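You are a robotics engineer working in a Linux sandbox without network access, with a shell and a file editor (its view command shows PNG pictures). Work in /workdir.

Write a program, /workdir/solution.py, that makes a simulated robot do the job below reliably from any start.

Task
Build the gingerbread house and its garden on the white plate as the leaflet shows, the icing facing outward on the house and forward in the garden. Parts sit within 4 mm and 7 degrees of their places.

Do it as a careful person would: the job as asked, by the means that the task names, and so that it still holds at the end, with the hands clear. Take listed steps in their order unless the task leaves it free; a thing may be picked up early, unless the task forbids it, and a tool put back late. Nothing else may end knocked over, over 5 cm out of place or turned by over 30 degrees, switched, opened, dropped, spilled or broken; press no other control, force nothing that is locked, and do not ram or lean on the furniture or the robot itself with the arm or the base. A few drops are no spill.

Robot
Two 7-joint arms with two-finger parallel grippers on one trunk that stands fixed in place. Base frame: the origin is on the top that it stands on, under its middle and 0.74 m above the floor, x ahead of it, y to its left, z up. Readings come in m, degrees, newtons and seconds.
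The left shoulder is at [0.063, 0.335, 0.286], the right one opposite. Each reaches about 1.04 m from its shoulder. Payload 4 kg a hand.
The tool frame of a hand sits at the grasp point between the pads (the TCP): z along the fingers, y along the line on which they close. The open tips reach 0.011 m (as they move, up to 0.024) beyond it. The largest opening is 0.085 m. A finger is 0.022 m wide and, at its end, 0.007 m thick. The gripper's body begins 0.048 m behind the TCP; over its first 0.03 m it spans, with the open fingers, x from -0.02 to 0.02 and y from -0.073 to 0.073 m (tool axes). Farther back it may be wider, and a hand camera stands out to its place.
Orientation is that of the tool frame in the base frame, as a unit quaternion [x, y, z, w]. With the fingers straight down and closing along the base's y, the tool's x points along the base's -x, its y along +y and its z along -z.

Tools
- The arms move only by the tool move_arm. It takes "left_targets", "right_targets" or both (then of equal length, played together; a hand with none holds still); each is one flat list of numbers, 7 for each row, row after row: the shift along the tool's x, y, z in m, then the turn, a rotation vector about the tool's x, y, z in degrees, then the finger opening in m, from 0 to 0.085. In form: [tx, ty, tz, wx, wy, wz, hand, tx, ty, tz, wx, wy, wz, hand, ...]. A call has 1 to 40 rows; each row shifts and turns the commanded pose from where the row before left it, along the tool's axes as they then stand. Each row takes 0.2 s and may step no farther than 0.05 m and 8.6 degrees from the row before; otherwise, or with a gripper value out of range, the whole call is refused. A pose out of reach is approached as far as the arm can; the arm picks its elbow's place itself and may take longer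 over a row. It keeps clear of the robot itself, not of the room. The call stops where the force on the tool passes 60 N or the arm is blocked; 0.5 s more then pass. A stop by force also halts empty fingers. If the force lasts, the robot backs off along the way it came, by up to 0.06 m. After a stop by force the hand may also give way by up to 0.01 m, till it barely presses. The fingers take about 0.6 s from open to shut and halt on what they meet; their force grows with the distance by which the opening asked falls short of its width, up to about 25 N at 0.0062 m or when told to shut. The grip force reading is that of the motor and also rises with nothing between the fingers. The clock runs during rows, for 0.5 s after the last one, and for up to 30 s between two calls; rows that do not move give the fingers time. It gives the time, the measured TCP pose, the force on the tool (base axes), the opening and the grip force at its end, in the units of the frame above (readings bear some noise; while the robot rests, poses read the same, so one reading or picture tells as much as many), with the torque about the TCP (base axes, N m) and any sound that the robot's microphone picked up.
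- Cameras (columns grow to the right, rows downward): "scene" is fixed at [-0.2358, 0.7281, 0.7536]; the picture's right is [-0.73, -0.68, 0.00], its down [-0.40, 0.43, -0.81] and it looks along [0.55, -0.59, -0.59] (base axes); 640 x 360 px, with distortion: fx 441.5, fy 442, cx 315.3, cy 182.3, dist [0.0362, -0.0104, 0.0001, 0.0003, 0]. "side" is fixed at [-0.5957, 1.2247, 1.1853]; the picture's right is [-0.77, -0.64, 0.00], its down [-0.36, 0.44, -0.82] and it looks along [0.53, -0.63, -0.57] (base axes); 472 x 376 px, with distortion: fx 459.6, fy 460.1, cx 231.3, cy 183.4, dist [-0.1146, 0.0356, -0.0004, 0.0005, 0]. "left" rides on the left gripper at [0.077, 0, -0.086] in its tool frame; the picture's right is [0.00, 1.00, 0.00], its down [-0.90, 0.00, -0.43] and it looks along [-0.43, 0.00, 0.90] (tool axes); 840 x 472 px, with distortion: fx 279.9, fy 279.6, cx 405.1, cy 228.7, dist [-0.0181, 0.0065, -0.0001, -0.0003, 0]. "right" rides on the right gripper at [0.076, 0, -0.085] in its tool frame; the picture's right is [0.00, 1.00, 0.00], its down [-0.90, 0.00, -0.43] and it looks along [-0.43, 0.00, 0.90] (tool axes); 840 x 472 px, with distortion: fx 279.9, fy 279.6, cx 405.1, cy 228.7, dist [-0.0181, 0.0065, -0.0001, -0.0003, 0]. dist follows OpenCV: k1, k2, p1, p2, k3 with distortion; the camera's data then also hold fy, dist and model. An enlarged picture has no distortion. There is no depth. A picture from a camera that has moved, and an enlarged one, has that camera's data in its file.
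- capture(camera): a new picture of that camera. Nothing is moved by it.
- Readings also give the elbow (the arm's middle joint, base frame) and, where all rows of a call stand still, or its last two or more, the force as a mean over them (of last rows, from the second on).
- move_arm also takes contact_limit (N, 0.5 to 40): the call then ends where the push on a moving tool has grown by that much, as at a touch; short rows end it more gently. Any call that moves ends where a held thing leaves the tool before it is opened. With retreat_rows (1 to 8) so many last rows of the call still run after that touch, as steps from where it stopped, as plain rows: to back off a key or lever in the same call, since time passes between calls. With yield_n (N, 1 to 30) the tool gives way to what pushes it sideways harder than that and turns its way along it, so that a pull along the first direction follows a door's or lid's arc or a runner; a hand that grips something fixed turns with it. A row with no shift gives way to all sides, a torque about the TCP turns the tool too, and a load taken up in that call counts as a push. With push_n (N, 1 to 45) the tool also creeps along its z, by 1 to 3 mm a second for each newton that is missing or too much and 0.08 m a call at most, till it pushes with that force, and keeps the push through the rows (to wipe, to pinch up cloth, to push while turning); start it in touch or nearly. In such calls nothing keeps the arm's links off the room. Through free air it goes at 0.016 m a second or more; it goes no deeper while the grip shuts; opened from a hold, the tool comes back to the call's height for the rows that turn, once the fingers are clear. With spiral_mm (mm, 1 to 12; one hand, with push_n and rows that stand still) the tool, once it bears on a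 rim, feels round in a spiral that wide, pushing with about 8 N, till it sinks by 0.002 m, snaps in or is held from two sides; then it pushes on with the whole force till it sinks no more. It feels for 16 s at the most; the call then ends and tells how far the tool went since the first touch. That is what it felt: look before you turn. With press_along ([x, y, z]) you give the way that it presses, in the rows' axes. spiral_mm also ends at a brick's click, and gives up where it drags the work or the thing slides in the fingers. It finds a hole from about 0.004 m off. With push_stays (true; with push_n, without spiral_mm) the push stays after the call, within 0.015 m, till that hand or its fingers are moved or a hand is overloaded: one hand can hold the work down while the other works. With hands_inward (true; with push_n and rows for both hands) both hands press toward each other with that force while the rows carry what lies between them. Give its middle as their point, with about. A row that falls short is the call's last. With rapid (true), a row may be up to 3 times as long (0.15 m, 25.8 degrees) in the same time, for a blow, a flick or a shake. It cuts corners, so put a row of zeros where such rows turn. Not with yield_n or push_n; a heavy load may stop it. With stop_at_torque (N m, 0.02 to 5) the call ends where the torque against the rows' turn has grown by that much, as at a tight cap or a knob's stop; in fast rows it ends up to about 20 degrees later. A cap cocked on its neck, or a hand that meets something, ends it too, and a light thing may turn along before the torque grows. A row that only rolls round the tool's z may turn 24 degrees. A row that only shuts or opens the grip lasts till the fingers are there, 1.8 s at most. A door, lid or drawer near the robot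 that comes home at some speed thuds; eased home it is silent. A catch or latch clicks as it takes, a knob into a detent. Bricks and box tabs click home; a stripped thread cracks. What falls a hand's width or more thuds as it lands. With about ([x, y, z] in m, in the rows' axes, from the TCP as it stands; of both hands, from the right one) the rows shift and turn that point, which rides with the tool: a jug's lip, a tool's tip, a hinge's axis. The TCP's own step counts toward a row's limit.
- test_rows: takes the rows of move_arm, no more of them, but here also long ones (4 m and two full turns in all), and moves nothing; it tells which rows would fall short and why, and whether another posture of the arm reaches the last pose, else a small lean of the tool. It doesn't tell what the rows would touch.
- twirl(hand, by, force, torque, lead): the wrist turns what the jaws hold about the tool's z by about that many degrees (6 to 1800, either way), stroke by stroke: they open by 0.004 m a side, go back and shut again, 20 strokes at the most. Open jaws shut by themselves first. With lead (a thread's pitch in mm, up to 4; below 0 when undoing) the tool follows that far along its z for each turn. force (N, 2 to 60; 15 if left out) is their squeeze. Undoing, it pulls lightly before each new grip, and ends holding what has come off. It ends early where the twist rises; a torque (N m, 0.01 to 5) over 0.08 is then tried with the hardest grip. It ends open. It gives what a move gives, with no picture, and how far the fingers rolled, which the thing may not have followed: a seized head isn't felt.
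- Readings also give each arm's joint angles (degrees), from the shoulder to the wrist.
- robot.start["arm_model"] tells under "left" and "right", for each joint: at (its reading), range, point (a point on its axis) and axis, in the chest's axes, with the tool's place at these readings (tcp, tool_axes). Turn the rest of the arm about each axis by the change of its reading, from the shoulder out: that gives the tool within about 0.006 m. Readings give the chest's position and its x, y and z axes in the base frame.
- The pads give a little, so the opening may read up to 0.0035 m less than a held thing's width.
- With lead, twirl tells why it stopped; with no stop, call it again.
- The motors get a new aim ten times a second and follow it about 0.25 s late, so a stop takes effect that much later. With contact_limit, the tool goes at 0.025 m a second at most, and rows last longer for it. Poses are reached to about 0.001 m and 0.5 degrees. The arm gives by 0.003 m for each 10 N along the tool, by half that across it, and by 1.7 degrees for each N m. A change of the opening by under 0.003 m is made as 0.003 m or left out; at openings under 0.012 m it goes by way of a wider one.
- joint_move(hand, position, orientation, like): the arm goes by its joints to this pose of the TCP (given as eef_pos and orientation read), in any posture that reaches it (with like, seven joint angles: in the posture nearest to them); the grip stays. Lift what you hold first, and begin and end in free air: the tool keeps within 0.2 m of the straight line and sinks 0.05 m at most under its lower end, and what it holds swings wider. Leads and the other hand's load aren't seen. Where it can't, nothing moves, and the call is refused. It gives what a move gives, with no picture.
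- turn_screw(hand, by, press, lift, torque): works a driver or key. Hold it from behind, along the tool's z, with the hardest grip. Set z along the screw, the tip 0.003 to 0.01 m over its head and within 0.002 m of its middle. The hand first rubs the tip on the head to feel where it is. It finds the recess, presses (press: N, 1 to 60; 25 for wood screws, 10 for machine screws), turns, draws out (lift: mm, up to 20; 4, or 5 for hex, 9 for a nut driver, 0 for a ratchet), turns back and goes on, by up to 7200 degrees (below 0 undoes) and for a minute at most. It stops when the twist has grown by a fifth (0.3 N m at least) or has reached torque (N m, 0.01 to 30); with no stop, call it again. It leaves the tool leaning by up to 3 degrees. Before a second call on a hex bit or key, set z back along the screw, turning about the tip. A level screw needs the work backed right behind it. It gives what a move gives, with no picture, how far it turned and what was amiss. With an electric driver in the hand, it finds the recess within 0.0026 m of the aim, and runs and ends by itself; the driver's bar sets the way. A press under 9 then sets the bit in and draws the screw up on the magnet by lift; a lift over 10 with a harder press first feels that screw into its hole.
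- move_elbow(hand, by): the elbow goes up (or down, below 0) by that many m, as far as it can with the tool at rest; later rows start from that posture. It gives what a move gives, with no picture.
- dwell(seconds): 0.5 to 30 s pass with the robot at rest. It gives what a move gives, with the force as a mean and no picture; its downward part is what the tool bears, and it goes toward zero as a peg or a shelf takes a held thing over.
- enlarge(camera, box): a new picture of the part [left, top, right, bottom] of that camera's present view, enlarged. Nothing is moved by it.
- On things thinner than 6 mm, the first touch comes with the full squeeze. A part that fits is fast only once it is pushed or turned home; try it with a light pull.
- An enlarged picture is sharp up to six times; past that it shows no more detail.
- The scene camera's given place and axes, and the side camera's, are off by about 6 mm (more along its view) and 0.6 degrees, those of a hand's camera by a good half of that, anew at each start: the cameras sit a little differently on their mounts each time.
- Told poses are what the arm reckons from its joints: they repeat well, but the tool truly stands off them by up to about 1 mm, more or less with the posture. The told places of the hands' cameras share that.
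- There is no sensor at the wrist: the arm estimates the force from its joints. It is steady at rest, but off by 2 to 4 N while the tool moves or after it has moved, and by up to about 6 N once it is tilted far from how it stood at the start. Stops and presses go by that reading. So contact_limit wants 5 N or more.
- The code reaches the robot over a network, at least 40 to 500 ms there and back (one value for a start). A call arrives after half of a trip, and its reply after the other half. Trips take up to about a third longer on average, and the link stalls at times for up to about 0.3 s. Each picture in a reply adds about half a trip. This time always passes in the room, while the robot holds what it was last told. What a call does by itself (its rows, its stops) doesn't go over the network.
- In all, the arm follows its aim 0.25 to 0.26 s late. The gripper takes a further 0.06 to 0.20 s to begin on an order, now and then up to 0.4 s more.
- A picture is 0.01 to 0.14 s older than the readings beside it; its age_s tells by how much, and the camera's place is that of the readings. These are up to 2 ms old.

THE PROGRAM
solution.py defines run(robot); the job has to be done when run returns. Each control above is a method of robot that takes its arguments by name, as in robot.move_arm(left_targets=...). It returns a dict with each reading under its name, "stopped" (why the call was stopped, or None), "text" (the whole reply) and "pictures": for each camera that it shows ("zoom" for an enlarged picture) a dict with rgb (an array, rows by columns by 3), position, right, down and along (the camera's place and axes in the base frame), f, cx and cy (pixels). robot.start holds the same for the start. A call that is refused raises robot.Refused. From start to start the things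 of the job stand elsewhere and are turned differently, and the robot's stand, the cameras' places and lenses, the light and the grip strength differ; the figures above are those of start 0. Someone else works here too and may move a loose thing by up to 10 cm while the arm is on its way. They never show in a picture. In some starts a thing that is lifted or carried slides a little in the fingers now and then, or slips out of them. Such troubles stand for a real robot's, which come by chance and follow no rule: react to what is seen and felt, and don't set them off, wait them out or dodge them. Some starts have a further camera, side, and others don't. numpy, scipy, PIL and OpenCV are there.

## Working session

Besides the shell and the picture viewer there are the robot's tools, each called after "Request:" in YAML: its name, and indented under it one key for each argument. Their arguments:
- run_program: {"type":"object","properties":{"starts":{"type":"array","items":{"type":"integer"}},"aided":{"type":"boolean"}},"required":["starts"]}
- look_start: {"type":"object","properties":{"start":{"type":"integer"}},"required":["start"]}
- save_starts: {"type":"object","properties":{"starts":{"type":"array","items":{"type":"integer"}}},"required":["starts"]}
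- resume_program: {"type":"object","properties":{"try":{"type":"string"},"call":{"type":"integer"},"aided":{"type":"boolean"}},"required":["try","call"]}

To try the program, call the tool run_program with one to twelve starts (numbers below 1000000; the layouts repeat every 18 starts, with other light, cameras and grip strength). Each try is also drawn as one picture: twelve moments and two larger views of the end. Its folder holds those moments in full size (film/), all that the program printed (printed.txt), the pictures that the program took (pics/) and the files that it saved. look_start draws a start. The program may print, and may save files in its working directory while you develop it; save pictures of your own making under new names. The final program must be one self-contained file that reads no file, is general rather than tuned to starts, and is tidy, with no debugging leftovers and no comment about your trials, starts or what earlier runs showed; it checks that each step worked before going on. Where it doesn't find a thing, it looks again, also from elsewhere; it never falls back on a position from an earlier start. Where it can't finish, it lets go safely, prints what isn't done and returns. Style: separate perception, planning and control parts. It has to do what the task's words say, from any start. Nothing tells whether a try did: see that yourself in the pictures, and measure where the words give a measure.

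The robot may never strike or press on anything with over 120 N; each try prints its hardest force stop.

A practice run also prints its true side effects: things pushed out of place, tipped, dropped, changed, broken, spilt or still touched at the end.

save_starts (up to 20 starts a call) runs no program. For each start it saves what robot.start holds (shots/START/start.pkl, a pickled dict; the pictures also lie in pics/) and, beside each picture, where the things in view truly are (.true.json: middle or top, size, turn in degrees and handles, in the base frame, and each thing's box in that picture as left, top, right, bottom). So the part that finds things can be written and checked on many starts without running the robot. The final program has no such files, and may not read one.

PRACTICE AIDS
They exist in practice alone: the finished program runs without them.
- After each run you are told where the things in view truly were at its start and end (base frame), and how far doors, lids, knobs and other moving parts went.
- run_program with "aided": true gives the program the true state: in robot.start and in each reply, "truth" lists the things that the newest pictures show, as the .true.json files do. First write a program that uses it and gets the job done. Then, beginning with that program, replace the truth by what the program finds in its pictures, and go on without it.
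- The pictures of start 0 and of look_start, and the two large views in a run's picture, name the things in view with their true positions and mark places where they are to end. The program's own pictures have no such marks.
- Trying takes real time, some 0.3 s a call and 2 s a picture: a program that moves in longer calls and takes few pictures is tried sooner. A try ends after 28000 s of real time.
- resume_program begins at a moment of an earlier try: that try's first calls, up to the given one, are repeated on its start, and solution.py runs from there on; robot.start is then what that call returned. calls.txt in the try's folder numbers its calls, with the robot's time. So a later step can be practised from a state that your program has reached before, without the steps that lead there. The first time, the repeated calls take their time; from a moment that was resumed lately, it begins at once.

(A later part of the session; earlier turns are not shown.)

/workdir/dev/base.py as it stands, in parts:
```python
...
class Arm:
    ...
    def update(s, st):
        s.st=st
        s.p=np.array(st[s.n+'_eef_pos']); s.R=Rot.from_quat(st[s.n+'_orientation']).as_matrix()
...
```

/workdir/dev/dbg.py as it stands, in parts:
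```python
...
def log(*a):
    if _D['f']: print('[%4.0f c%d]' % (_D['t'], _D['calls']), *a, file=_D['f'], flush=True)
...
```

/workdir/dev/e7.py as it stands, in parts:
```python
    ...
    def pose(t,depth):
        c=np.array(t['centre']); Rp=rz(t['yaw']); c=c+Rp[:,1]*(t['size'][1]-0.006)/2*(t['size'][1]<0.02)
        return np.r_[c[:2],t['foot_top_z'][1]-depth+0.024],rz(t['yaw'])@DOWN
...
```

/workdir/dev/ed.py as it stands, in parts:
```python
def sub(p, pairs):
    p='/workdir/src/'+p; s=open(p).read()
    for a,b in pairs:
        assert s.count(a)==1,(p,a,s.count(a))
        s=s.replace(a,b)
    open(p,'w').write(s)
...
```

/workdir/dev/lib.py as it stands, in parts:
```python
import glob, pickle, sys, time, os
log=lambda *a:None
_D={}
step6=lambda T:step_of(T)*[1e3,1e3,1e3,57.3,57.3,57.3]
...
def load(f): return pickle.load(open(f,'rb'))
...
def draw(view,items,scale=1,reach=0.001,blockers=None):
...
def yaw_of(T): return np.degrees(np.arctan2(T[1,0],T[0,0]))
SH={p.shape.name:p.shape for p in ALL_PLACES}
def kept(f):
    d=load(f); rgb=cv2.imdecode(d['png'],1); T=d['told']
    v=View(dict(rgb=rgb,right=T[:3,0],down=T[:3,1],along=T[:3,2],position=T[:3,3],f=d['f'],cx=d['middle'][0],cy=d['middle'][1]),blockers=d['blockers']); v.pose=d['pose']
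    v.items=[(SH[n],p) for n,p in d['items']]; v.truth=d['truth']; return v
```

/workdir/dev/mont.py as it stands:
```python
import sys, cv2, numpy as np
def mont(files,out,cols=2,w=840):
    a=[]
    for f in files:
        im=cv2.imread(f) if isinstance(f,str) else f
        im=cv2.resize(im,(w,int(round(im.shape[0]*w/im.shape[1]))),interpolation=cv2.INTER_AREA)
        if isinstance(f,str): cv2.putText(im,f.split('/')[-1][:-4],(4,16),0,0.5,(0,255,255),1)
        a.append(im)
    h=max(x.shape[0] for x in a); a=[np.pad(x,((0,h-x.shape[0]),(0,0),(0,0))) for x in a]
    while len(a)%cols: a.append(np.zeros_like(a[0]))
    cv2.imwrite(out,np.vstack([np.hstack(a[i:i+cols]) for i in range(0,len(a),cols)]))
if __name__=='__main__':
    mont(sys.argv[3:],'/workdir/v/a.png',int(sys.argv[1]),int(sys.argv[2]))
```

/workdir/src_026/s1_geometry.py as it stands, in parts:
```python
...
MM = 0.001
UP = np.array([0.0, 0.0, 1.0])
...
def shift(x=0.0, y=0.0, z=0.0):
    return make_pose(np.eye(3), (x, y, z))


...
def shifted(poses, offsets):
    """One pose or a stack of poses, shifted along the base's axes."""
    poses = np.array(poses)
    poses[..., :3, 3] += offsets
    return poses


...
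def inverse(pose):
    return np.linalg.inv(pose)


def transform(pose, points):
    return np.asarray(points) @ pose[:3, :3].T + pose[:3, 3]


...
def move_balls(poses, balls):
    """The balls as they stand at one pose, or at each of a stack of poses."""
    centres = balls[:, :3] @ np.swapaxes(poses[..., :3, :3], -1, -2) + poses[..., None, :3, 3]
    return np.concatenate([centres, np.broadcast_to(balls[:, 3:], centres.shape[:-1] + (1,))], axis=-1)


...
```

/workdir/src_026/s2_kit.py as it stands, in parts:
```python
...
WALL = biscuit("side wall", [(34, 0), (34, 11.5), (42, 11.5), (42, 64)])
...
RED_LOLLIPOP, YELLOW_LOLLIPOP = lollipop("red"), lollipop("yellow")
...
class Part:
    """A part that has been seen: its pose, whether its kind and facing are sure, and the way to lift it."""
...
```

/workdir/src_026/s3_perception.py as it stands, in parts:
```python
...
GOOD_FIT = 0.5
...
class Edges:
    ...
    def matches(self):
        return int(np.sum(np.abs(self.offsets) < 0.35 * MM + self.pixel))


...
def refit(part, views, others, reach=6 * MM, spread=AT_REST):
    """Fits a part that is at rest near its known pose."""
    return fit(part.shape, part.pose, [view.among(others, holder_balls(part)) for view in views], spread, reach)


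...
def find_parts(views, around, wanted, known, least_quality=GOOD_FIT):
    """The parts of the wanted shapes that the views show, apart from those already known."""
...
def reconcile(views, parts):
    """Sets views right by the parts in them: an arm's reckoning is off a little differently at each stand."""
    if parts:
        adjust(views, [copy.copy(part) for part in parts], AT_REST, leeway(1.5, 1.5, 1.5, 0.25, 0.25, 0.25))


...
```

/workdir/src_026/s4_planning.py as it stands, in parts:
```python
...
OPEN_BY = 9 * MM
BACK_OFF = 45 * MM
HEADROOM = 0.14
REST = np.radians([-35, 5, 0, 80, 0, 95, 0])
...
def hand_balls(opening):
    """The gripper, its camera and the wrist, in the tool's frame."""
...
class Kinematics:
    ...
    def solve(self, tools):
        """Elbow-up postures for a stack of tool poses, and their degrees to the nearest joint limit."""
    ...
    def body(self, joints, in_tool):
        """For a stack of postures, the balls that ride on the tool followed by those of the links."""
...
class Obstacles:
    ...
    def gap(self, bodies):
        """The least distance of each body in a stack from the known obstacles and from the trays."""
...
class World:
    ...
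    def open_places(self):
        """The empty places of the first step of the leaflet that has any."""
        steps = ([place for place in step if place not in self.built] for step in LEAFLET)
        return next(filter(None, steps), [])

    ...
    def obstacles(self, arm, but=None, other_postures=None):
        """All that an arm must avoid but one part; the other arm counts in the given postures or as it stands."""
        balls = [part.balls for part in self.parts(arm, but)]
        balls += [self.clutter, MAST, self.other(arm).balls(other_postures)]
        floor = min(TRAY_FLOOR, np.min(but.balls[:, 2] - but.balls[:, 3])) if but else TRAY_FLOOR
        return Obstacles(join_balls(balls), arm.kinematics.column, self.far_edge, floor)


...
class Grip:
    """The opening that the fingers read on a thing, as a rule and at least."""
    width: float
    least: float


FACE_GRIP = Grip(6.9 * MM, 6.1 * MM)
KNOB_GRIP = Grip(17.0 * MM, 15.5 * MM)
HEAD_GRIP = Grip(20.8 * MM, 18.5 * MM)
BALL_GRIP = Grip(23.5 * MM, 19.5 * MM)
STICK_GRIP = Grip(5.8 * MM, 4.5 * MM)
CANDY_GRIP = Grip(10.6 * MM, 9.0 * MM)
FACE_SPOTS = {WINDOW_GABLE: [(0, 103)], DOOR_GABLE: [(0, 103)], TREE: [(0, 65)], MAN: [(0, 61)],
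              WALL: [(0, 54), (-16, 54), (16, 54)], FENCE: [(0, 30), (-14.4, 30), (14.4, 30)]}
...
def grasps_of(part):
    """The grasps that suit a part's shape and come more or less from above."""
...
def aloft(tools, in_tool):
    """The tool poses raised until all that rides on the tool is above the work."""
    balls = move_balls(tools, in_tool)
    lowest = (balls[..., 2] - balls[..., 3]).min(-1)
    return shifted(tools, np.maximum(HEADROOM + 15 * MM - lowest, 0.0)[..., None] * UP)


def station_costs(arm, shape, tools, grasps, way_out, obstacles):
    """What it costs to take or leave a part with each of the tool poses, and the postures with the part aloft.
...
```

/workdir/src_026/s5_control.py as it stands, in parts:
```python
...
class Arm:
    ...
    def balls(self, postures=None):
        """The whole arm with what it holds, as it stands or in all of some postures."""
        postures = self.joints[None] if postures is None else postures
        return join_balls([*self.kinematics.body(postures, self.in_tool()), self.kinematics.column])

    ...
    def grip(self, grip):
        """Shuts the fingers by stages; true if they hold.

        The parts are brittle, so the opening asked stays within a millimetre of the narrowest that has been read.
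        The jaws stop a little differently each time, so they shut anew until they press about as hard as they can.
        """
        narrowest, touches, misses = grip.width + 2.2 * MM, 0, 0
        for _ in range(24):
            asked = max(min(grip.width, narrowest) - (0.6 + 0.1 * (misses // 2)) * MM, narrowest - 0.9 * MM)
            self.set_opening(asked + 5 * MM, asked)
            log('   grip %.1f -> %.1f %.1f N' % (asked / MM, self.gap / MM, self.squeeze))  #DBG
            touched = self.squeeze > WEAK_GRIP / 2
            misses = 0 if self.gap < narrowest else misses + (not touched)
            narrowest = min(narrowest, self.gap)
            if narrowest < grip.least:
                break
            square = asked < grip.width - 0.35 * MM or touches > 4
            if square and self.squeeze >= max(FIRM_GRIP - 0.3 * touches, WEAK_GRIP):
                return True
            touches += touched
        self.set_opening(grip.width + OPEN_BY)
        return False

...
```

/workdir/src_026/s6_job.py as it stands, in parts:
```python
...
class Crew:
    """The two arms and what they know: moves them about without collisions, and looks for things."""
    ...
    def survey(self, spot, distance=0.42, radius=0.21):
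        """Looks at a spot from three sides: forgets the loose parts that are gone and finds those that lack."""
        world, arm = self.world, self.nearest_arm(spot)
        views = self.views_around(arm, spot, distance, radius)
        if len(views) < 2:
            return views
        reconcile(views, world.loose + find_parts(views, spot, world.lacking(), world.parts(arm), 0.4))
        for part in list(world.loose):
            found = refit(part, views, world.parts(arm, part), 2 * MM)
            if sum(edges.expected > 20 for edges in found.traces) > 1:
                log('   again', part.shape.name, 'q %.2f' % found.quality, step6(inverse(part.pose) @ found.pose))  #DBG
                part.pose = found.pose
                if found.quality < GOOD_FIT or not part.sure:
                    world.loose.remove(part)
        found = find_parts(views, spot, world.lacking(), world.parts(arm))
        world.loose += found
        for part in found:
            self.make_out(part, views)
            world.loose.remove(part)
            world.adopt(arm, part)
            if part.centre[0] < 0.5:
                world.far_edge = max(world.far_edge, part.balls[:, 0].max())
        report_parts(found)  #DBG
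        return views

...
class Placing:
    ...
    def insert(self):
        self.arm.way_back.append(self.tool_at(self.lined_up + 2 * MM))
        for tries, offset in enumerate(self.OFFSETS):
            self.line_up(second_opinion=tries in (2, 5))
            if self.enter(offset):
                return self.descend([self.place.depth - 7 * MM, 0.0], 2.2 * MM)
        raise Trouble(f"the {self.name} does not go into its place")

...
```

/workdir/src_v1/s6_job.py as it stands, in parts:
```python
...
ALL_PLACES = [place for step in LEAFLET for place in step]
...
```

```bash
cd /workdir/dev && R=../runs/026_start84; python3 mont.py 3 600 $R/k147_clutter.jpg $R/k148_pick.jpg $R/k149_pick.jpg $R/k162_pick.jpg $R/k191_put.jpg $R/k211_put.jpg $R/k197_inspect.jpg $R/k217_inspect.jpg $R/k218_inspect.jpg; grep -B3 -A8 "grip 7.1" ../runs/0[12]*/log.txt | grep "grip\|lifted" | cut -c1-100 | head -40
```

```text
../runs/017_start36/log.txt-[ 420 c255]    grip 8.2 -> 8.0 0.1 N
../runs/017_start36/log.txt:[ 422 c256]    grip 7.1 -> 8.0 0.0 N
../runs/017_start36/log.txt:[ 423 c257]    grip 7.1 -> 7.1 1.3 N
../runs/017_start36/log.txt-[ 425 c258]    grip 6.3 -> 6.7 2.1 N
../runs/017_start36/log.txt-[ 427 c259]    grip 6.1 -> 6.7 2.3 N
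../runs/017_start36/log.txt-[ 431 c261]   lifted gap 6.7 force 2.3
../runs/017_start36/log.txt-[ 785 c504]    grip 8.2 -> 8.0 0.0 N
../runs/017_start36/log.txt:[ 786 c505]    grip 7.1 -> 8.0 0.0 N
../runs/017_start36/log.txt:[ 788 c506]    grip 7.1 -> 7.6 0.0 N
../runs/017_start36/log.txt-[ 790 c507]    grip 6.7 -> 7.6 0.0 N
../runs/017_start36/log.txt-[ 792 c508]    grip 6.7 -> 7.6 0.0 N
../runs/017_start36/log.txt-[ 793 c509]    grip 6.7 -> 6.7 0.1 N
../runs/017_start36/log.txt-[ 795 c510]    grip 6.1 -> 6.7 2.3 N
../runs/017_start36/log.txt-[ 799 c512]   lifted gap 6.7 force 1.6
../runs/017_start41/log.txt:[ 869 c550]    grip 7.1 -> 8.1 0.1 N
../runs/017_start41/log.txt:[ 871 c551]    grip 7.1 -> 7.7 0.0 N
../runs/017_start41/log.txt-[ 873 c552]    grip 6.8 -> 7.7 0.0 N
../runs/017_start41/log.txt-[ 874 c553]    grip 6.8 -> 7.7 0.0 N
../runs/017_start41/log.txt-[ 876 c554]    grip 6.8 -> 6.8 0.1 N
../runs/017_start41/log.txt-[ 878 c555]    grip 5.9 -> 5.9 0.0 N
../runs/017_start41/log.txt-[ 880 c556]    grip 5.2 -> 5.9 0.1 N
../runs/017_start41/log.txt-[ 883 c557]    grip 5.2 -> 5.9 4.5 N
../runs/017_start41/log.txt-[ 887 c559]   lifted gap 5.9 force 4.3
../runs/017_start43/log.txt-[ 586 c307]    grip 8.2 -> 8.0 0.1 N
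../runs/017_start43/log.txt:[ 587 c308]    grip 7.1 -> 6.7 1.1 N
../runs/017_start43/log.txt-[ 589 c309]    grip 6.1 -> 6.7 2.3 N
../runs/017_start43/log.txt-[ 594 c311]   lifted gap 6.7 force 2.5
../runs/017_start43/log.txt:[1183 c637]    grip 7.1 -> 8.0 0.0 N
../runs/017_start43/log.txt:[1185 c638]    grip 7.1 -> 8.0 0.0 N
../runs/017_start43/log.txt:[1187 c639]    grip 7.1 -> 6.5 0.1 N
../runs/017_start43/log.txt-[1190 c640]    grip 5.6 -> 6.5 0.0 N
../runs/017_start43/log.txt-[1192 c641]    grip 5.6 -> 6.0 1.9 N
../runs/017_start43/log.txt-[1194 c642]    grip 5.2 -> 6.0 0.5 N
../runs/017_start43/log.txt-[1197 c643]    grip 5.2 -> 5.5 2.5 N
../runs/017_start43/log.txt-[1201 c645]   lifted gap 5.5 force 2.8
../runs/017_start43/log.txt-[1361 c730]    grip 8.2 -> 8.0 0.0 N
../runs/017_start43/log.txt:[1363 c731]    grip 7.1 -> 8.0 0.2 N
../runs/017_start43/log.txt:[1365 c732]    grip 7.1 -> 8.0 0.1 N
../runs/017_start43/log.txt:[1367 c733]    grip 7.1 -> 8.0 0.2 N
../runs/017_start43/log.txt:[1368 c734]    grip 7.1 -> 7.5 0.0 N
```

View /workdir/v/a.png

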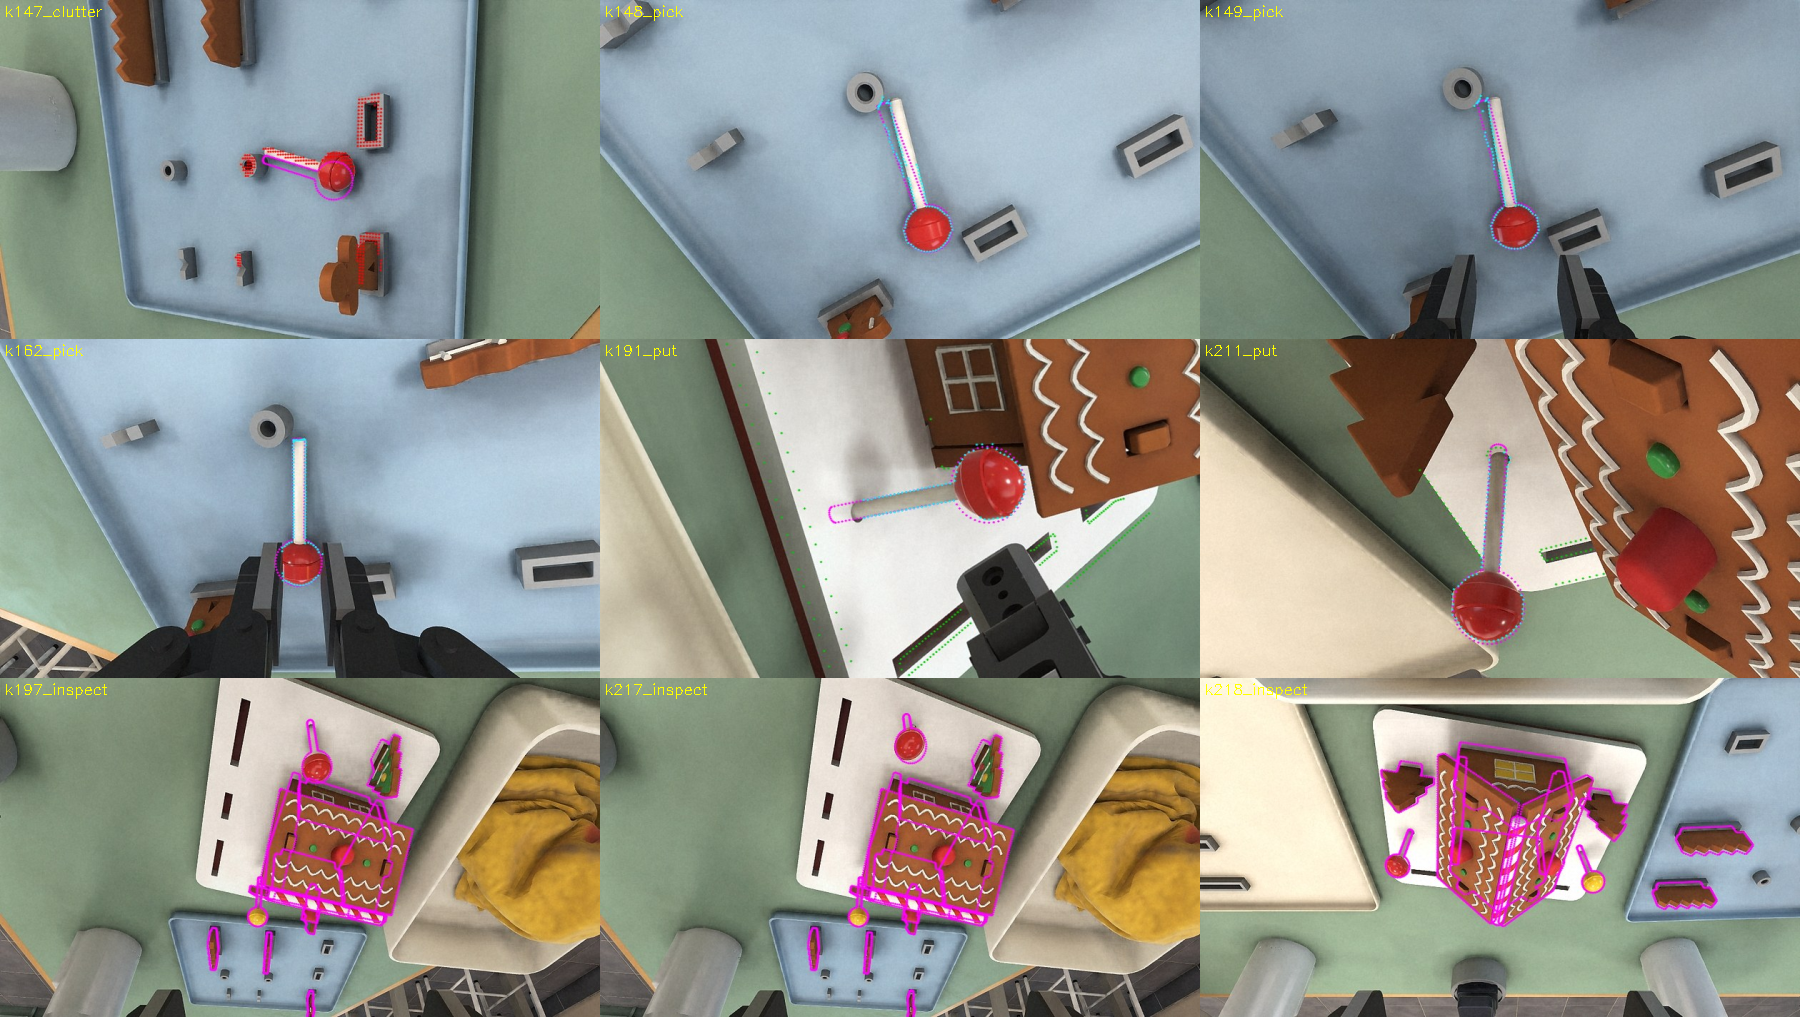

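```bash
cd /workdir/dev && grep -n "red lolli" ../runs/026_start84/log.txt | head -4; awk '/STATE 10/{f=1} f' ../runs/026_start84/log.txt | head -12 | cut -c1-170; cat > /tmp/t.py <<'E'
import sys; sys.path.insert(0,'/workdir/dev')
from lib import *
R='/workdir/runs/026_start84/'
st=load(sorted(glob.glob(R+'state10*'))[0]); loose=[Part(SH[n],p) for n,p,s in st['loose']]
views=[kept(R+'k%d_view.pkl'%k) for k in (144,145,146)]
red=[p for p in loose if p.shape is RED_LOLLIPOP][0]
print('known',red.centre/MM,yaw_of(red.pose))
for v in views:
    f=find_parts([v,v],red.centre,[RED_LOLLIPOP],[],0.3); print([(p.centre/MM,yaw_of(p.pose),p.quality) for p in f])
f=find_parts(views,red.centre,[RED_LOLLIPOP],[],0.3); print('all',[(p.centre/MM,yaw_of(p.pose),p.quality) for p in f])
f=refit(red,views,[p for p in loose if p is not red],2*MM); print('refit',f.quality,[(e.matches(),e.expected) for e in f.traces])
old=[v.pose for v in views]; reconcile(views,loose)
for o,v in zip(old,views): print(step6(inverse(o)@v.pose))
f=refit(red,views,[p for p in loose if p is not red],2*MM); print('refit',f.quality,[(e.matches(),e.expected) for e in f.traces])
for i,v in enumerate(views): cv2.imwrite('/workdir/v/pv_%d.png'%i,draw(v,[(p.shape,p.pose) for p in loose]))
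E
python3 /tmp/t.py; python3 mont.py 3 600 ../v/pv_0.png ../v/pv_1.png ../v/pv_2.png
```

```text
18:[  91 c37]    found red lollipop [ 364.78 -376.16   12.49] -18.29 q 0.96 True
507:[ 924 c517]    again red lollipop q 0.50 [-0.08 -2.49 -0.51 -5.17 -0.01  0.77]
512:[ 924 c517] == red lollipop by right cost 4.3
519:[ 970 c527] TROUBLE the fingers met something beside the red lollipop
[ 901 c507] STATE 10
[ 917 c513]    > k144_view
[ 921 c515]    > k145_view
[ 924 c517]    > k146_view
[ 924 c517]    again fence q 1.00 [-0.49 -0.09 -0.04 -0.01  0.05 -0.11]
[ 924 c517]    again red lollipop q 0.50 [-0.08 -2.49 -0.51 -5.17 -0.01  0.77]
[ 924 c517]    again gingerbread man q 0.94 [-0.09 -0.29 -0.01  0.01  0.03  0.01]
[ 924 c517]    > k147_clutter
[ 924 c517] staging 100.0 [8.33 8.36 8.5  8.71]
[ 924 c517] staging 19.00022910010415 [8.33 8.36 8.5  8.71]
[ 924 c517] == red lollipop by right cost 4.3
[ 962 c522]    > k148_pick
known [ 364.78 -376.16   12.49] -18.292494747992766
[(array([ 370.18, -371.77,    7.46]), np.float64(-13.145784095526922), 0.9661016949152542), (array([ 368.3 , -370.02,   12.46]), np.float64(-13.149939362896584), 0.8584905660377359), (array([ 364.21, -366.2 ,   23.45]), np.float64(-13.176370193270976), 0.7372881355932204)]
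[(array([ 366.67, -369.62,   12.44]), np.float64(-13.215595376839776), 0.95), (array([ 366.98, -363.11,   23.45]), np.float64(-13.284140680171499), 0.7166666666666667), (array([ 323.37, -274.87,    7.46]), np.float64(90.57324010371485), 0.4297520661157025)]
[(array([ 366.47, -369.74,   12.45]), np.float64(-12.962729341808714), 1.0), (array([ 371.42, -369.5 ,   23.45]), np.float64(-12.988852211507297), 0.8521739130434782)]
all [(array([ 366.83, -369.71,   12.41]), np.float64(-13.053675094148469), 0.9320113314447592)]
refit 0.5 [(55, 118), (59, 120), (63, 116)]
[-0.18  0.3  -0.49  0.05 -0.17  0.04]
[-0.73 -0.44 -1.29  0.03  0.04 -0.03]
[-0.11  0.66 -1.87 -0.03 -0.15 -0.11]
refit 0.5 [(54, 118), (59, 120), (64, 116)]
```

View /workdir/v/a.png

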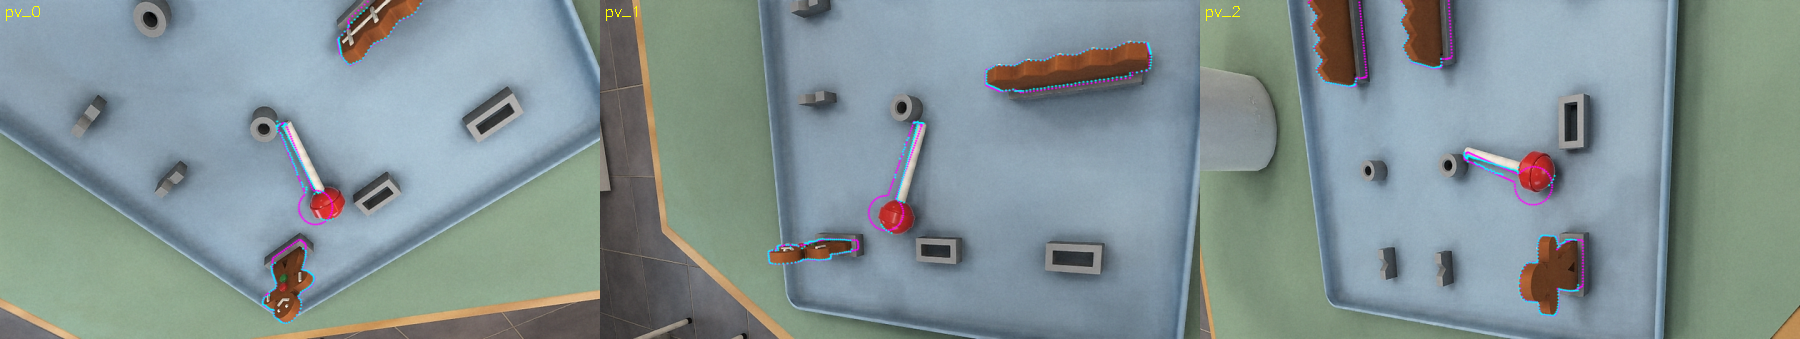

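```bash
cd /workdir/dev && cat > gripstats.py <<'E'
import glob,re,collections,numpy as np
H=collections.defaultdict(lambda:collections.defaultdict(list)); Q=collections.defaultdict(list); n=collections.Counter()
for f in sorted(glob.glob('../runs/01[78]_*/log.txt')+glob.glob('../runs/02[4-9]_*/log.txt')):
    name=None;kind=None
    for l in open(f):
        m=re.search(r'== (.*) by',l)
        if m: name=m.group(1); kind=None
        m=re.search(r'pick look q (\S+) n (\d+)',l)
        if m and int(m.group(2))>15: Q[name].append(float(m.group(1)))
        m=re.search(r'grip (\S+) -> (\S+) (\S+) N',l)
        if m:
            a,g,F=map(float,m.groups())
            if kind is None:
                kind='stick' if 'lolli' in name and a<10 else 'ball' if 'lolli' in name else 'head' if 'man' in name and a>15 else name if name in('roof','candy stick') else 'face'; n[kind]+=1
            H[kind][a].append((g,F))
            if F>8: print(f,name,l.strip())
print(n)
for k in ('face','stick','roof','head','ball'):
    print(k)
    for a in sorted(H[k]):
        v=np.array(H[k][a])
        if v[:,1].max()>1: print('   asked %.1f n %3d  gap min %.1f  F med %.1f max %.1f'%(a,len(v),v[:,0].min(),np.median(v[:,1]),v[:,1].max()))
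for k,v in Q.items(): print(k,len(v),np.sort(v)[:8],np.median(v))
E
python3 gripstats.py
```

```text
../runs/017_start42/log.txt window gable [ 327 c146]    grip 6.4 -> 6.7 19.8 N
../runs/017_start43/log.txt window gable [ 254 c114]    grip 6.6 -> 7.3 17.5 N
../runs/017_start43/log.txt window gable [ 256 c115]    grip 6.4 -> 6.7 18.3 N
../runs/024_start69/log.txt red lollipop [ 910 c566]    grip 5.2 -> 5.0 22.9 N
../runs/026_start84/log.txt red lollipop [1097 c576]    grip 5.2 -> 4.4 31.7 N
Counter({'face': 478, 'ball': 163, 'roof': 119, 'candy stick': 60, 'head': 54, 'stick': 11})
face
   asked 6.0 n  19  gap min 6.6  F med 2.5 max 3.2
   asked 6.1 n 248  gap min 6.7  F med 2.5 max 4.9
   asked 6.2 n 189  gap min 6.8  F med 2.8 max 4.7
   asked 6.3 n 521  gap min 6.6  F med 2.0 max 4.6
   asked 6.4 n 125  gap min 6.6  F med 1.7 max 19.8
   asked 6.5 n   5  gap min 6.6  F med 0.2 max 3.3
   asked 6.6 n  63  gap min 6.7  F med 0.1 max 17.5
   asked 6.7 n 149  gap min 6.7  F med 0.1 max 4.3
   asked 6.8 n 155  gap min 6.7  F med 0.1 max 2.8
   asked 7.0 n  28  gap min 6.7  F med 0.1 max 3.7
   asked 7.1 n  93  gap min 6.7  F med 0.1 max 3.1
   asked 7.2 n  60  gap min 6.7  F med 0.1 max 2.3
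   asked 7.3 n   5  gap min 7.1  F med 0.1 max 1.3
   asked 7.5 n  49  gap min 6.7  F med 0.5 max 1.8
   asked 7.6 n   7  gap min 6.9  F med 0.4 max 1.3
   asked 8.2 n 491  gap min 7.0  F med 0.1 max 2.4
stick
   asked 5.2 n  20  gap min 4.4  F med 1.9 max 31.7
   asked 5.4 n   2  gap min 5.6  F med 3.4 max 3.7
   asked 5.5 n   2  gap min 6.0  F med 2.4 max 2.6
   asked 5.6 n   3  gap min 6.0  F med 1.9 max 2.7
roof
   asked 15.7 n  12  gap min 16.3  F med 2.8 max 3.5
   asked 15.8 n  12  gap min 16.4  F med 2.3 max 3.4
   asked 15.9 n  15  gap min 16.5  F med 2.0 max 3.4
   asked 16.0 n  27  gap min 16.3  F med 2.0 max 3.3
   asked 16.1 n  72  gap min 15.7  F med 2.2 max 3.9
   asked 16.2 n 221  gap min 16.4  F med 1.5 max 4.0
   asked 16.3 n  15  gap min 16.9  F med 0.5 max 2.6
   asked 16.4 n  42  gap min 16.3  F med 1.4 max 3.6
   asked 16.7 n  29  gap min 16.3  F med 0.5 max 1.3
   asked 16.8 n  22  gap min 16.7  F med 0.5 max 1.1
head
   asked 20.0 n  15  gap min 20.6  F med 1.9 max 2.7
   asked 20.1 n  86  gap min 20.7  F med 1.7 max 3.2
   asked 20.2 n 186  gap min 20.8  F med 0.9 max 3.1
   asked 20.3 n   3  gap min 20.8  F med 1.6 max 2.2
   asked 20.4 n   5  gap min 20.6  F med 1.0 max 1.8
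   asked 20.7 n  19  gap min 20.7  F med 0.2 max 1.1
ball
   asked 20.1 n   2  gap min 20.8  F med 1.6 max 2.1
   asked 20.2 n   7  gap min 20.8  F med 1.1 max 1.6
   asked 20.5 n   1  gap min 20.8  F med 1.6 max 1.6
   asked 20.9 n   4  gap min 21.1  F med 1.6 max 2.6
   asked 21.4 n   1  gap min 21.5  F med 1.7 max 1.7
   asked 21.7 n   4  gap min 22.1  F med 1.2 max 1.6
   asked 21.8 n  13  gap min 22.0  F med 0.9 max 2.2
   asked 21.9 n   2  gap min 22.5  F med 2.0 max 2.6
   asked 22.1 n   9  gap min 22.0  F med 1.4 max 2.6
   asked 22.2 n  12  gap min 21.5  F med 1.9 max 3.7
   asked 22.4 n  38  gap min 22.7  F med 1.8 max 3.0
   asked 22.5 n 116  gap min 22.4  F med 1.6 max 3.0
   asked 22.6 n 257  gap min 22.7  F med 1.2 max 3.0
   asked 22.7 n  47  gap min 23.3  F med 1.2 max 2.5
   asked 22.8 n  12  gap min 23.2  F med 1.4 max 2.2
   asked 22.9 n 273  gap min 22.7  F med 1.3 max 3.3
   asked 23.0 n  20  gap min 23.1  F med 1.4 max 2.8
   asked 23.1 n  50  gap min 22.7  F med 0.9 max 2.9
   asked 23.2 n  42  gap min 23.1  F med 1.1 max 2.9
   asked 23.4 n  39  gap min 23.6  F med 1.3 max 2.6
   asked 23.5 n  32  gap min 23.2  F med 0.6 max 2.6
   asked 23.6 n  61  gap min 23.4  F med 1.1 max 2.3
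   asked 23.8 n  13  gap min 23.5  F med 0.1 max 1.2
   asked 23.9 n  71  gap min 23.5  F med 0.1 max 1.4
   asked 24.0 n  15  gap min 23.5  F med 0.1 max 1.2
   asked 24.1 n   6  gap min 23.7  F med 0.1 max 1.2
window gable 134 [0.86 0.86 0.89 0.89 0.89 0.89 0.89 0.9 ] 0.93
side wall 240 [0.78 0.85 0.89 0.9  0.9  0.92 0.92 0.92] 0.99
door gable 128 [0.87 0.87 0.87 0.88 0.88 0.88 0.89 0.89] 0.94
roof 240 [0.   0.75 0.76 0.76 0.79 0.8  0.8  0.8 ] 0.99
candy stick 122 [0.43 0.7  0.79 0.8  0.8  0.81 0.81 0.81] 0.85
tree 236 [0.64 0.66 0.69 0.69 0.69 0.7  0.71 0.72] 0.87
yellow lollipop 122 [0.5  0.53 0.57 0.57 0.57 0.6  0.64 0.65] 0.88
red lollipop 236 [0.32 0.38 0.45 0.45 0.46 0.46 0.47 0.48] 0.86
fence 218 [0.66 0.87 0.88 0.88 0.88 0.88 0.9  0.91] 0.97
gingerbread man 108 [0.8  0.83 0.84 0.84 0.84 0.86 0.86 0.86] 0.9
```

```bash
cd /workdir/dev && python3 - <<'E'
import glob,re
for f in sorted(glob.glob('../runs/018_*/log.txt')+glob.glob('../runs/02[4-9]_*/log.txt')):
    L=open(f).read().split('\n'); name=None
    for i,l in enumerate(L):
        m=re.search(r'== (.*) by',l)
        if m: name=m.group(1)
        m=re.search(r'pick look q (\S+) n (\d+)',l)
        if m and 'lolli' in name and float(m.group(1))<0.66:
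            nxt=[x for x in L[i+1:i+25] if 'TROUBLE' in x or 'lifted' in x][:1]
            print(f[8:19],name[:3],L[i-1].split()[-1],l[12:100],'|',nxt and nxt[0][12:70])
E
grep -h "again red" ../runs/02[4-9]_*/log.txt | awk '{for(i=1;i<=NF;i++) if($i=="q") print $(i+1)}' | sort -n | tr '\n' ' '
```

```text
018_start60 yel k162_pick   pick look q 0.64 n 66 [ 0.18  0.13  0.    0.02 -0.01  0.58] |   lifted gap 23.5 force 2.0
018_start60 yel k163_pick   pick look q 0.50 n 74 [-0.26 -0.04  0.02  0.05 -0.03  1.5 ] |   lifted gap 23.5 force 2.0
018_start61 yel k191_pick   pick look q 0.53 n 88 [ 0.24  0.03  0.01 -0.   -0.   -0.27] |   lifted gap 23.7 force 1.5
024_start69 red k166_pick   pick look q 0.60 n 121 [-0.06 -0.79 -0.34 -0.71  0.02  0.11] |   lifted gap 20.8 force 1.8
024_start69 red k167_pick   pick look q 0.59 n 121 [-0.03  0.11 -0.12  0.13  0.02 -0.02] |   lifted gap 20.8 force 1.8
025_start57 yel k148_pick   pick look q 0.57 n 68 [-0.78  0.94  0.05 -0.    0.   -0.05] |   lifted gap 24.1 force 1.9
025_start57 yel k149_pick   pick look q 0.57 n 76 [ 0.23 -0.61 -0.01 -0.11 -0.01 -1.55] |   lifted gap 24.1 force 1.9
025_start82 red k211_pick   pick look q 0.56 n 116 [-0.25 -2.87 -1.67 -6.05  0.    0.91] |   lifted gap 24.3 force 2.4
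025_start82 red k212_pick   pick look q 0.46 n 110 [-0.01 -0.21 -0.05 -0.03  0.01  0.  ] |   lifted gap 24.3 force 2.4
026_start84 red k148_pick   pick look q 0.55 n 121 [ 0.27  0.73  1.79 -5.73  0.01  0.86] | TROUBLE the fingers met something beside the red lollipop
026_start84 red k149_pick   pick look q 0.45 n 119 [-0.04  0.96 -0.32  0.93  0.02 -0.14] | TROUBLE the fingers met something beside the red lollipop
026_start84 red k201_pick   pick look q 0.57 n 74 [ 0.09  0.26  0.02  0.18  0.03 -1.04] |   lifted gap 22.0 force 2.6
026_start84 red k220_pick   pick look q 0.45 n 69 [-2.87 -1.72 -0.04  0.   -0.01  0.1 ] | TROUBLE the red lollipop is not where it was
026_start84 red k228_pick   pick look q 0.48 n 67 [ 0.   -1.62 -0.09  0.04 -0.1   1.7 ] | TROUBLE the red lollipop is not where it was
026_start84 red k229_pick   pick look q 0.38 n 77 [-0.08  0.06  0.01 -0.01  0.01 -0.23] | TROUBLE the red lollipop is not where it was
026_start84 red k237_pick   pick look q 0.32 n 65 [-1.14  0.56  0.05  0.   -0.    0.03] | TROUBLE the red lollipop is not where it was
026_start89 yel k138_pick   pick look q 0.65 n 68 [ 0.63  1.51  0.   -0.05  0.03  0.15] |   lifted gap 23.6 force 1.5
026_start89 yel k139_pick   pick look q 0.65 n 75 [-0.12 -0.29  0.   -0.01 -0.    0.25] |   lifted gap 23.6 force 1.5
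0.09 0.12 0.17 0.20 0.22 0.22 0.24 0.24 0.24 0.26 0.27 0.27 0.28 0.30 0.31 0.32 0.34 0.36 0.36 0.37 0.37 0.38 0.40 0.44 0.45 0.46 0.46 0.48 0.49 0.49 0.50 0.50 0.51 0.53 0.56 0.58 0.61 0.62 0.62 0.64 0.64 0.65 0.65 0.65 0.65 0.66 0.67 0.69 0.74 0.74 0.75 0.75 0.76 0.76 0.77 0.79 0.79 0.80 0.82 0.82 0.83 0.83 0.84 0.85 0.85 0.85 0.86 0.87 0.87 0.88 0.88 0.88 0.88 0.89 0.90 0.90 0.90 0.91 0.93 0.94 0.94 0.95 0.95 0.95 0.97 0.98 0.98 0.99 0.99 0.99 0.99 
```

```bash
cd /workdir/dev && python3 - <<'E'
from ed import *
sub('s4_planning.py',[
('''    """The opening that the fingers read on a thing, as a rule and at least."""''','''    """The opening that the fingers read on a thing, and the least that may be asked without harm to it."""'''),
('''FACE_GRIP = Grip(6.9 * MM, 6.1 * MM)
KNOB_GRIP = Grip(17.0 * MM, 15.5 * MM)
HEAD_GRIP = Grip(20.8 * MM, 18.5 * MM)
BALL_GRIP = Grip(23.5 * MM, 19.5 * MM)
STICK_GRIP = Grip(5.8 * MM, 4.5 * MM)
CANDY_GRIP = Grip(10.6 * MM, 9.0 * MM)
''','''FACE_GRIP = Grip(6.9 * MM, 6.1 * MM)
KNOB_GRIP = Grip(17.0 * MM, 15.8 * MM)
HEAD_GRIP = Grip(20.8 * MM, 19.5 * MM)
BALL_GRIP = Grip(23.5 * MM, 20.0 * MM)
STICK_GRIP = Grip(6.2 * MM, 5.5 * MM)
CANDY_GRIP = Grip(10.6 * MM, 9.4 * MM)
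'''),
])
sub('s5_control.py',[
('''            asked = max(min(grip.width, narrowest) - (0.6 + 0.1 * (misses // 2)) * MM, narrowest - 0.9 * MM)
''','''            asked = min(grip.width, narrowest) - (0.6 + 0.1 * (misses // 2)) * MM
            asked = max(asked, narrowest - 0.9 * MM, grip.least)
'''),
("            if narrowest < grip.least:\n","            if narrowest < grip.least - 0.4 * MM:\n"),
])
sub('s6_job.py',[
("                if found.quality < GOOD_FIT or not part.sure:","                if found.quality < 0.7 or not part.sure:"),
('''        """Looks at a spot from three sides: forgets the loose parts that are gone and finds those that lack."""''',
 '''        """Looks at a spot from three sides: forgets loose parts that are in doubt and finds those that lack."""'''),
])
E
cat dbg.py | sed -n '/def restore/,/^def give_up/p'; cat > why.py <<'E'
from lib import *
class R:
    def __init__(s,k): s.start=load(f'/workdir/shots/{k}/start.pkl')
def world_of(f,k):
    st=load(f); crew=Crew(R(k)); w=crew.world
    for a in w.arms:
        a.mount,a.correction,a.opening,d=st['arms'][a.side]; a.kinematics.__dict__.update(d); w.plates[a]=st['plates'][a.side]; a.joints=REST.copy()
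    w.loose=[Part(SH[n],p,s) for n,p,s in st['loose']]
    w.built={ALL_PLACES[i]:p for i,p in (st['built'].items() if isinstance(st['built'],dict) else st['built'])}; w.far_edge=st.get('far_edge',.45)
    return w
def table(w,arm,part,place):
    ob=w.obstacles(arm,part,REST[None]); gr=grasps_of(part); gr=[g for g in gr if g.grip is gr[0].grip]
    for g in gr:
        out=[]
        for tool in (part.pose@g.tool, w.plates[arm]@place.pose@g.tool):
            hand=hand_balls(g.grip.width+OPEN_BY); backed=tool@shift(z=-BACK_OFF); raised=shifted(tool,30*MM*UP)
            bottom=move_balls(raised@inverse(g.tool),part.shape.balls[::4])[:,2].min()
            stops=np.array([aloft(backed,hand),backed,tool,raised,aloft(shifted(raised,max(HEADROOM+.02-bottom,0)*UP),hand)])
            j,m=arm.kinematics.solve(stops); b=arm.kinematics.body(j,hand)
            c,_=station_costs(arm,part.shape,tool[None],[g],UP,ob)
            out.append('m %5.1f sw %3.0f gap %5.1f links %5.1f c %4.1f'%(m.min(),np.degrees(np.abs(np.diff(j,axis=0)).max()),ob.gap(b).min()/MM,ob.gap(b[:,b[0,:,3]>9*MM]).min()/MM,c[0]))
        if 'inf' not in out[0] or 'inf' not in out[1]: print(arm.side,'x %3.0f'%(transform(g.tool,g.spot)[0]/MM),g.tool[0,2].round(2),g.tool[1,1].round(),' | '.join(out))
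if __name__=='__main__':
    w=world_of('../runs/026_start90/state02_c147.pkl',0)
    part=[p for p in w.loose if p.shape is WALL][0]; place=w.open_places()[0]
    print(part.centre, (w.plates[w.arms[0]]@place.pose)[:3,3])
    for arm in w.arms: table(w,arm,part,place)
E
python3 why.py | awk '$3=="0" || NR==1' | cut -c1-150
```

```text
def restore(job): pass
def save_state(job):
    w = job.world
    pickle.dump(dict(calls=_D['calls'], plates={a.side: p for a, p in w.plates.items()}, loose=[(p.shape.name, p.pose, p.sure) for p in w.loose],
                     built={ALL_PLACES.index(k): v for k, v in w.built.items()}, vacant=w.vacant, far=w.far_edge,
                     arms={a.side: (a.mount, a.correction, a.opening, a.kinematics.__dict__) for a in w.arms}), open('state%02d_c%d.pkl' % (len(w.built), _D['calls']), 'wb'))
    log('STATE', len(w.built))
    if len(w.built) >= _D.get('stop', 99): raise SystemExit
_run = run
def run(robot):
    try: _run(robot)
    except SystemExit: pass
    except Exception:
        log(traceback.format_exc()); print(traceback.format_exc()[-600:])Traceback (most recent call last):
  File "/workdir/dev/why.py", line 24, in <module>
    w=world_of('../runs/026_start90/state02_c147.pkl',0)
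  File "/workdir/dev/why.py", line 5, in world_of
    st=load(f); crew=Crew(R(k)); w=crew.world
                     ~~~~^^^^^^
  File "/workdir/dev/../src/s6_job.py", line 15, in __init__
    self.arms = [Arm(robot, side) for side in ("right", "left")]
                 ~~~^^^^^^^^^^^^^
  File "/workdir/dev/../src/s5_control.py", line 24, in __init__
    self.note(robot.start)
    ~~~~~~~~~^^^^^^^^^^^^^
  File "/workdir/dev/../src/s5_control.py", line 36, in note
    noted(self, reply)  #DBG
    ^^^^^
NameError: name 'noted' is not defined. Did you mean: 'sorted'?
```

```bash
cd /workdir/dev && sed -i 's/^log=lambda \*a:None/log=noted=keep=report_parts=lambda *a,**k:None/' lib.py && sed -i "s/st.get('far_edge',.45)/st['far']; w.vacant=st['vacant']/" why.py && python3 why.py | awk '$3=="0" || NR==1' | cut -c1-150
```

```text
[0.18 0.38 0.04] [ 0.21 -0.06  0.  ]
right x   0 0.57 -1.0 m -90.0 sw   8 gap -130.7 links -129.4 c  inf | m   6.1 sw  32 gap  12.9 links  12.9 c  4.8
right x   0 0.5 -1.0 m -90.0 sw   8 gap -132.4 links -129.4 c  inf | m   6.2 sw  32 gap  29.9 links  36.7 c  2.4
right x   0 0.42 1.0 m -90.0 sw   8 gap -133.0 links -128.6 c  inf | m   6.7 sw  30 gap   8.0 links   8.0 c  5.6
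right x   0 0.42 -1.0 m -90.0 sw   8 gap -132.8 links -128.3 c  inf | m   6.7 sw  30 gap  30.0 links  38.9 c  1.8
right x   0 0.34 1.0 m -90.0 sw   8 gap -132.3 links -126.6 c  inf | m   7.7 sw  26 gap  20.0 links  20.0 c  2.3
right x   0 0.34 -1.0 m -90.0 sw   8 gap -132.1 links -126.4 c  inf | m   7.7 sw  26 gap  30.3 links  36.1 c  1.2
right x   0 0.26 1.0 m -90.0 sw   8 gap -130.4 links -123.7 c  inf | m   9.0 sw  26 gap  28.9 links  28.9 c  0.7
right x   0 0.26 -1.0 m -90.0 sw   8 gap -130.3 links -123.6 c  inf | m   9.0 sw  26 gap  30.5 links  33.4 c  0.6
right x   0 0.17 1.0 m -90.0 sw   9 gap -127.6 links -120.2 c  inf | m  10.5 sw  27 gap  31.1 links  31.1 c  0.2
right x   0 0.17 -1.0 m -90.0 sw   9 gap -127.5 links -120.1 c  inf | m  10.5 sw  27 gap  30.6 links  30.6 c  0.2
right x   0 0.09 1.0 m -90.0 sw   6 gap -82.0 links -74.2 c  inf | m  11.9 sw  27 gap  28.3 links  28.3 c  0.2
right x   0 0.09 -1.0 m -90.0 sw   6 gap -82.0 links -74.1 c  inf | m  11.9 sw  27 gap  27.8 links  27.8 c  0.3
right x   0 0.0 1.0 m -90.0 sw  21 gap  -0.9 links  -0.9 c  inf | m  15.0 sw  26 gap  25.5 links  25.5 c  0.5
right x   0 0.0 -1.0 m -90.0 sw  21 gap  -0.9 links  -0.9 c  inf | m  15.0 sw  26 gap  25.0 links  25.0 c  0.6
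right x   0 -0.09 1.0 m -90.0 sw  20 gap  -1.3 links  -1.3 c  inf | m  17.5 sw  25 gap  20.5 links  20.5 c  1.1
right x   0 -0.09 -1.0 m -90.0 sw  20 gap  -1.3 links  -1.3 c  inf | m  17.5 sw  25 gap  19.9 links  19.9 c  1.2
right x   0 -0.17 1.0 m  16.5 sw  19 gap   1.3 links   1.3 c  inf | m  20.2 sw  24 gap  14.7 links  14.7 c  1.9
right x   0 -0.17 -1.0 m   6.0 sw  19 gap   1.1 links   1.1 c  inf | m  20.2 sw  24 gap  14.2 links  14.2 c  1.9
right x   0 -0.26 1.0 m  30.8 sw  18 gap  -1.2 links  -1.2 c  inf | m  23.1 sw  23 gap   9.1 links   9.1 c  2.7
right x   0 -0.26 -1.0 m   7.1 sw  18 gap  -1.3 links  -1.3 c  inf | m  23.1 sw  23 gap   8.5 links   8.5 c  2.7
left x   0 0.77 1.0 m  15.3 sw  23 gap  14.9 links  14.9 c  5.7 | m  29.1 sw  19 gap -46.7 links -46.7 c  inf
left x   0 0.71 1.0 m  12.0 sw  25 gap  27.1 links  27.1 c  3.6 | m  28.2 sw  20 gap -36.1 links -36.1 c  inf
left x   0 0.64 1.0 m   8.7 sw  27 gap  39.2 links  39.2 c  2.9 | m  27.7 sw  20 gap -22.8 links -22.8 c  inf
left x   0 0.57 1.0 m   5.4 sw  29 gap  40.0 links  40.0 c  3.1 | m  27.5 sw  20 gap  -9.9 links  -9.9 c  inf
left x   0 0.57 -1.0 m  -0.3 sw  29 gap  40.0 links  40.0 c  inf | m  27.5 sw  20 gap  13.3 links  13.3 c  3.8
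left x   0 0.5 -1.0 m   1.1 sw  31 gap  37.4 links  37.4 c  inf | m  27.6 sw  19 gap  30.2 links  37.0 c  1.4
left x   0 0.42 1.0 m  -1.1 sw  32 gap  33.1 links  33.1 c  inf | m  25.8 sw  18 gap   8.2 links   8.2 c  4.6
left x   0 0.42 -1.0 m  -1.1 sw  32 gap  32.5 links  32.5 c  inf | m  25.8 sw  18 gap  30.4 links  39.2 c  1.0
left x   0 0.34 1.0 m  -4.2 sw  34 gap  28.3 links  28.3 c  inf | m  23.5 sw  20 gap  20.3 links  20.3 c  1.7
left x   0 0.34 -1.0 m  -4.2 sw  34 gap  27.7 links  27.7 c  inf | m  23.5 sw  20 gap  30.6 links  36.5 c  0.6
left x   0 0.26 1.0 m  -7.2 sw  36 gap  23.6 links  23.6 c  inf | m  22.2 sw  21 gap  29.2 links  29.2 c  0.4
left x   0 0.26 -1.0 m  -7.2 sw  36 gap  23.0 links  23.0 c  inf | m  22.2 sw  21 gap  30.9 links  33.7 c  0.4
left x   0 0.17 1.0 m -10.0 sw  38 gap  19.1 links  19.1 c  inf | m  22.3 sw  21 gap  31.2 links  31.2 c  0.2
left x   0 0.17 -1.0 m -10.0 sw  38 gap  16.9 links  16.9 c  inf | m  22.3 sw  21 gap  30.9 links  30.9 c  0.2
left x   0 0.09 1.0 m -12.5 sw  40 gap  14.8 links  14.8 c  inf | m  23.6 sw  22 gap  28.4 links  28.4 c  0.2
left x   0 0.09 -1.0 m -12.5 sw  40 gap  13.4 links  13.4 c  inf | m  23.6 sw  22 gap  28.1 links  28.1 c  0.3
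left x   0 0.0 1.0 m -14.6 sw  41 gap  10.9 links  10.9 c  inf | m  26.1 sw  21 gap  25.6 links  25.6 c  0.5
left x   0 0.0 -1.0 m -14.6 sw  41 gap  10.3 links  10.3 c  inf | m  26.1 sw  21 gap  25.3 links  25.3 c  0.5
left x   0 -0.09 1.0 m -16.2 sw  42 gap   5.6 links   5.6 c  inf | m  29.5 sw  21 gap  20.5 links  20.5 c  1.1
left x   0 -0.09 -1.0 m -16.2 sw  42 gap   5.1 links   5.1 c  inf | m  29.5 sw  21 gap  20.1 links  20.1 c  1.1
left x   0 -0.17 1.0 m -17.1 sw  51 gap   1.6 links   1.6 c  inf | m  33.5 sw  20 gap  14.8 links  14.8 c  1.9
left x   0 -0.17 -1.0 m -17.1 sw  51 gap   1.1 links   1.1 c  inf | m  33.5 sw  20 gap  14.3 links  14.3 c  1.9
left x   0 -0.26 1.0 m -17.2 sw  47 gap  -0.9 links  -0.9 c  inf | m  37.9 sw  19 gap   9.1 links   9.1 c  2.7
left x   0 -0.26 -1.0 m -17.2 sw  47 gap  -1.4 links  -1.4 c  inf | m  37.9 sw  19 gap   8.7 links   8.7 c  2.7
```

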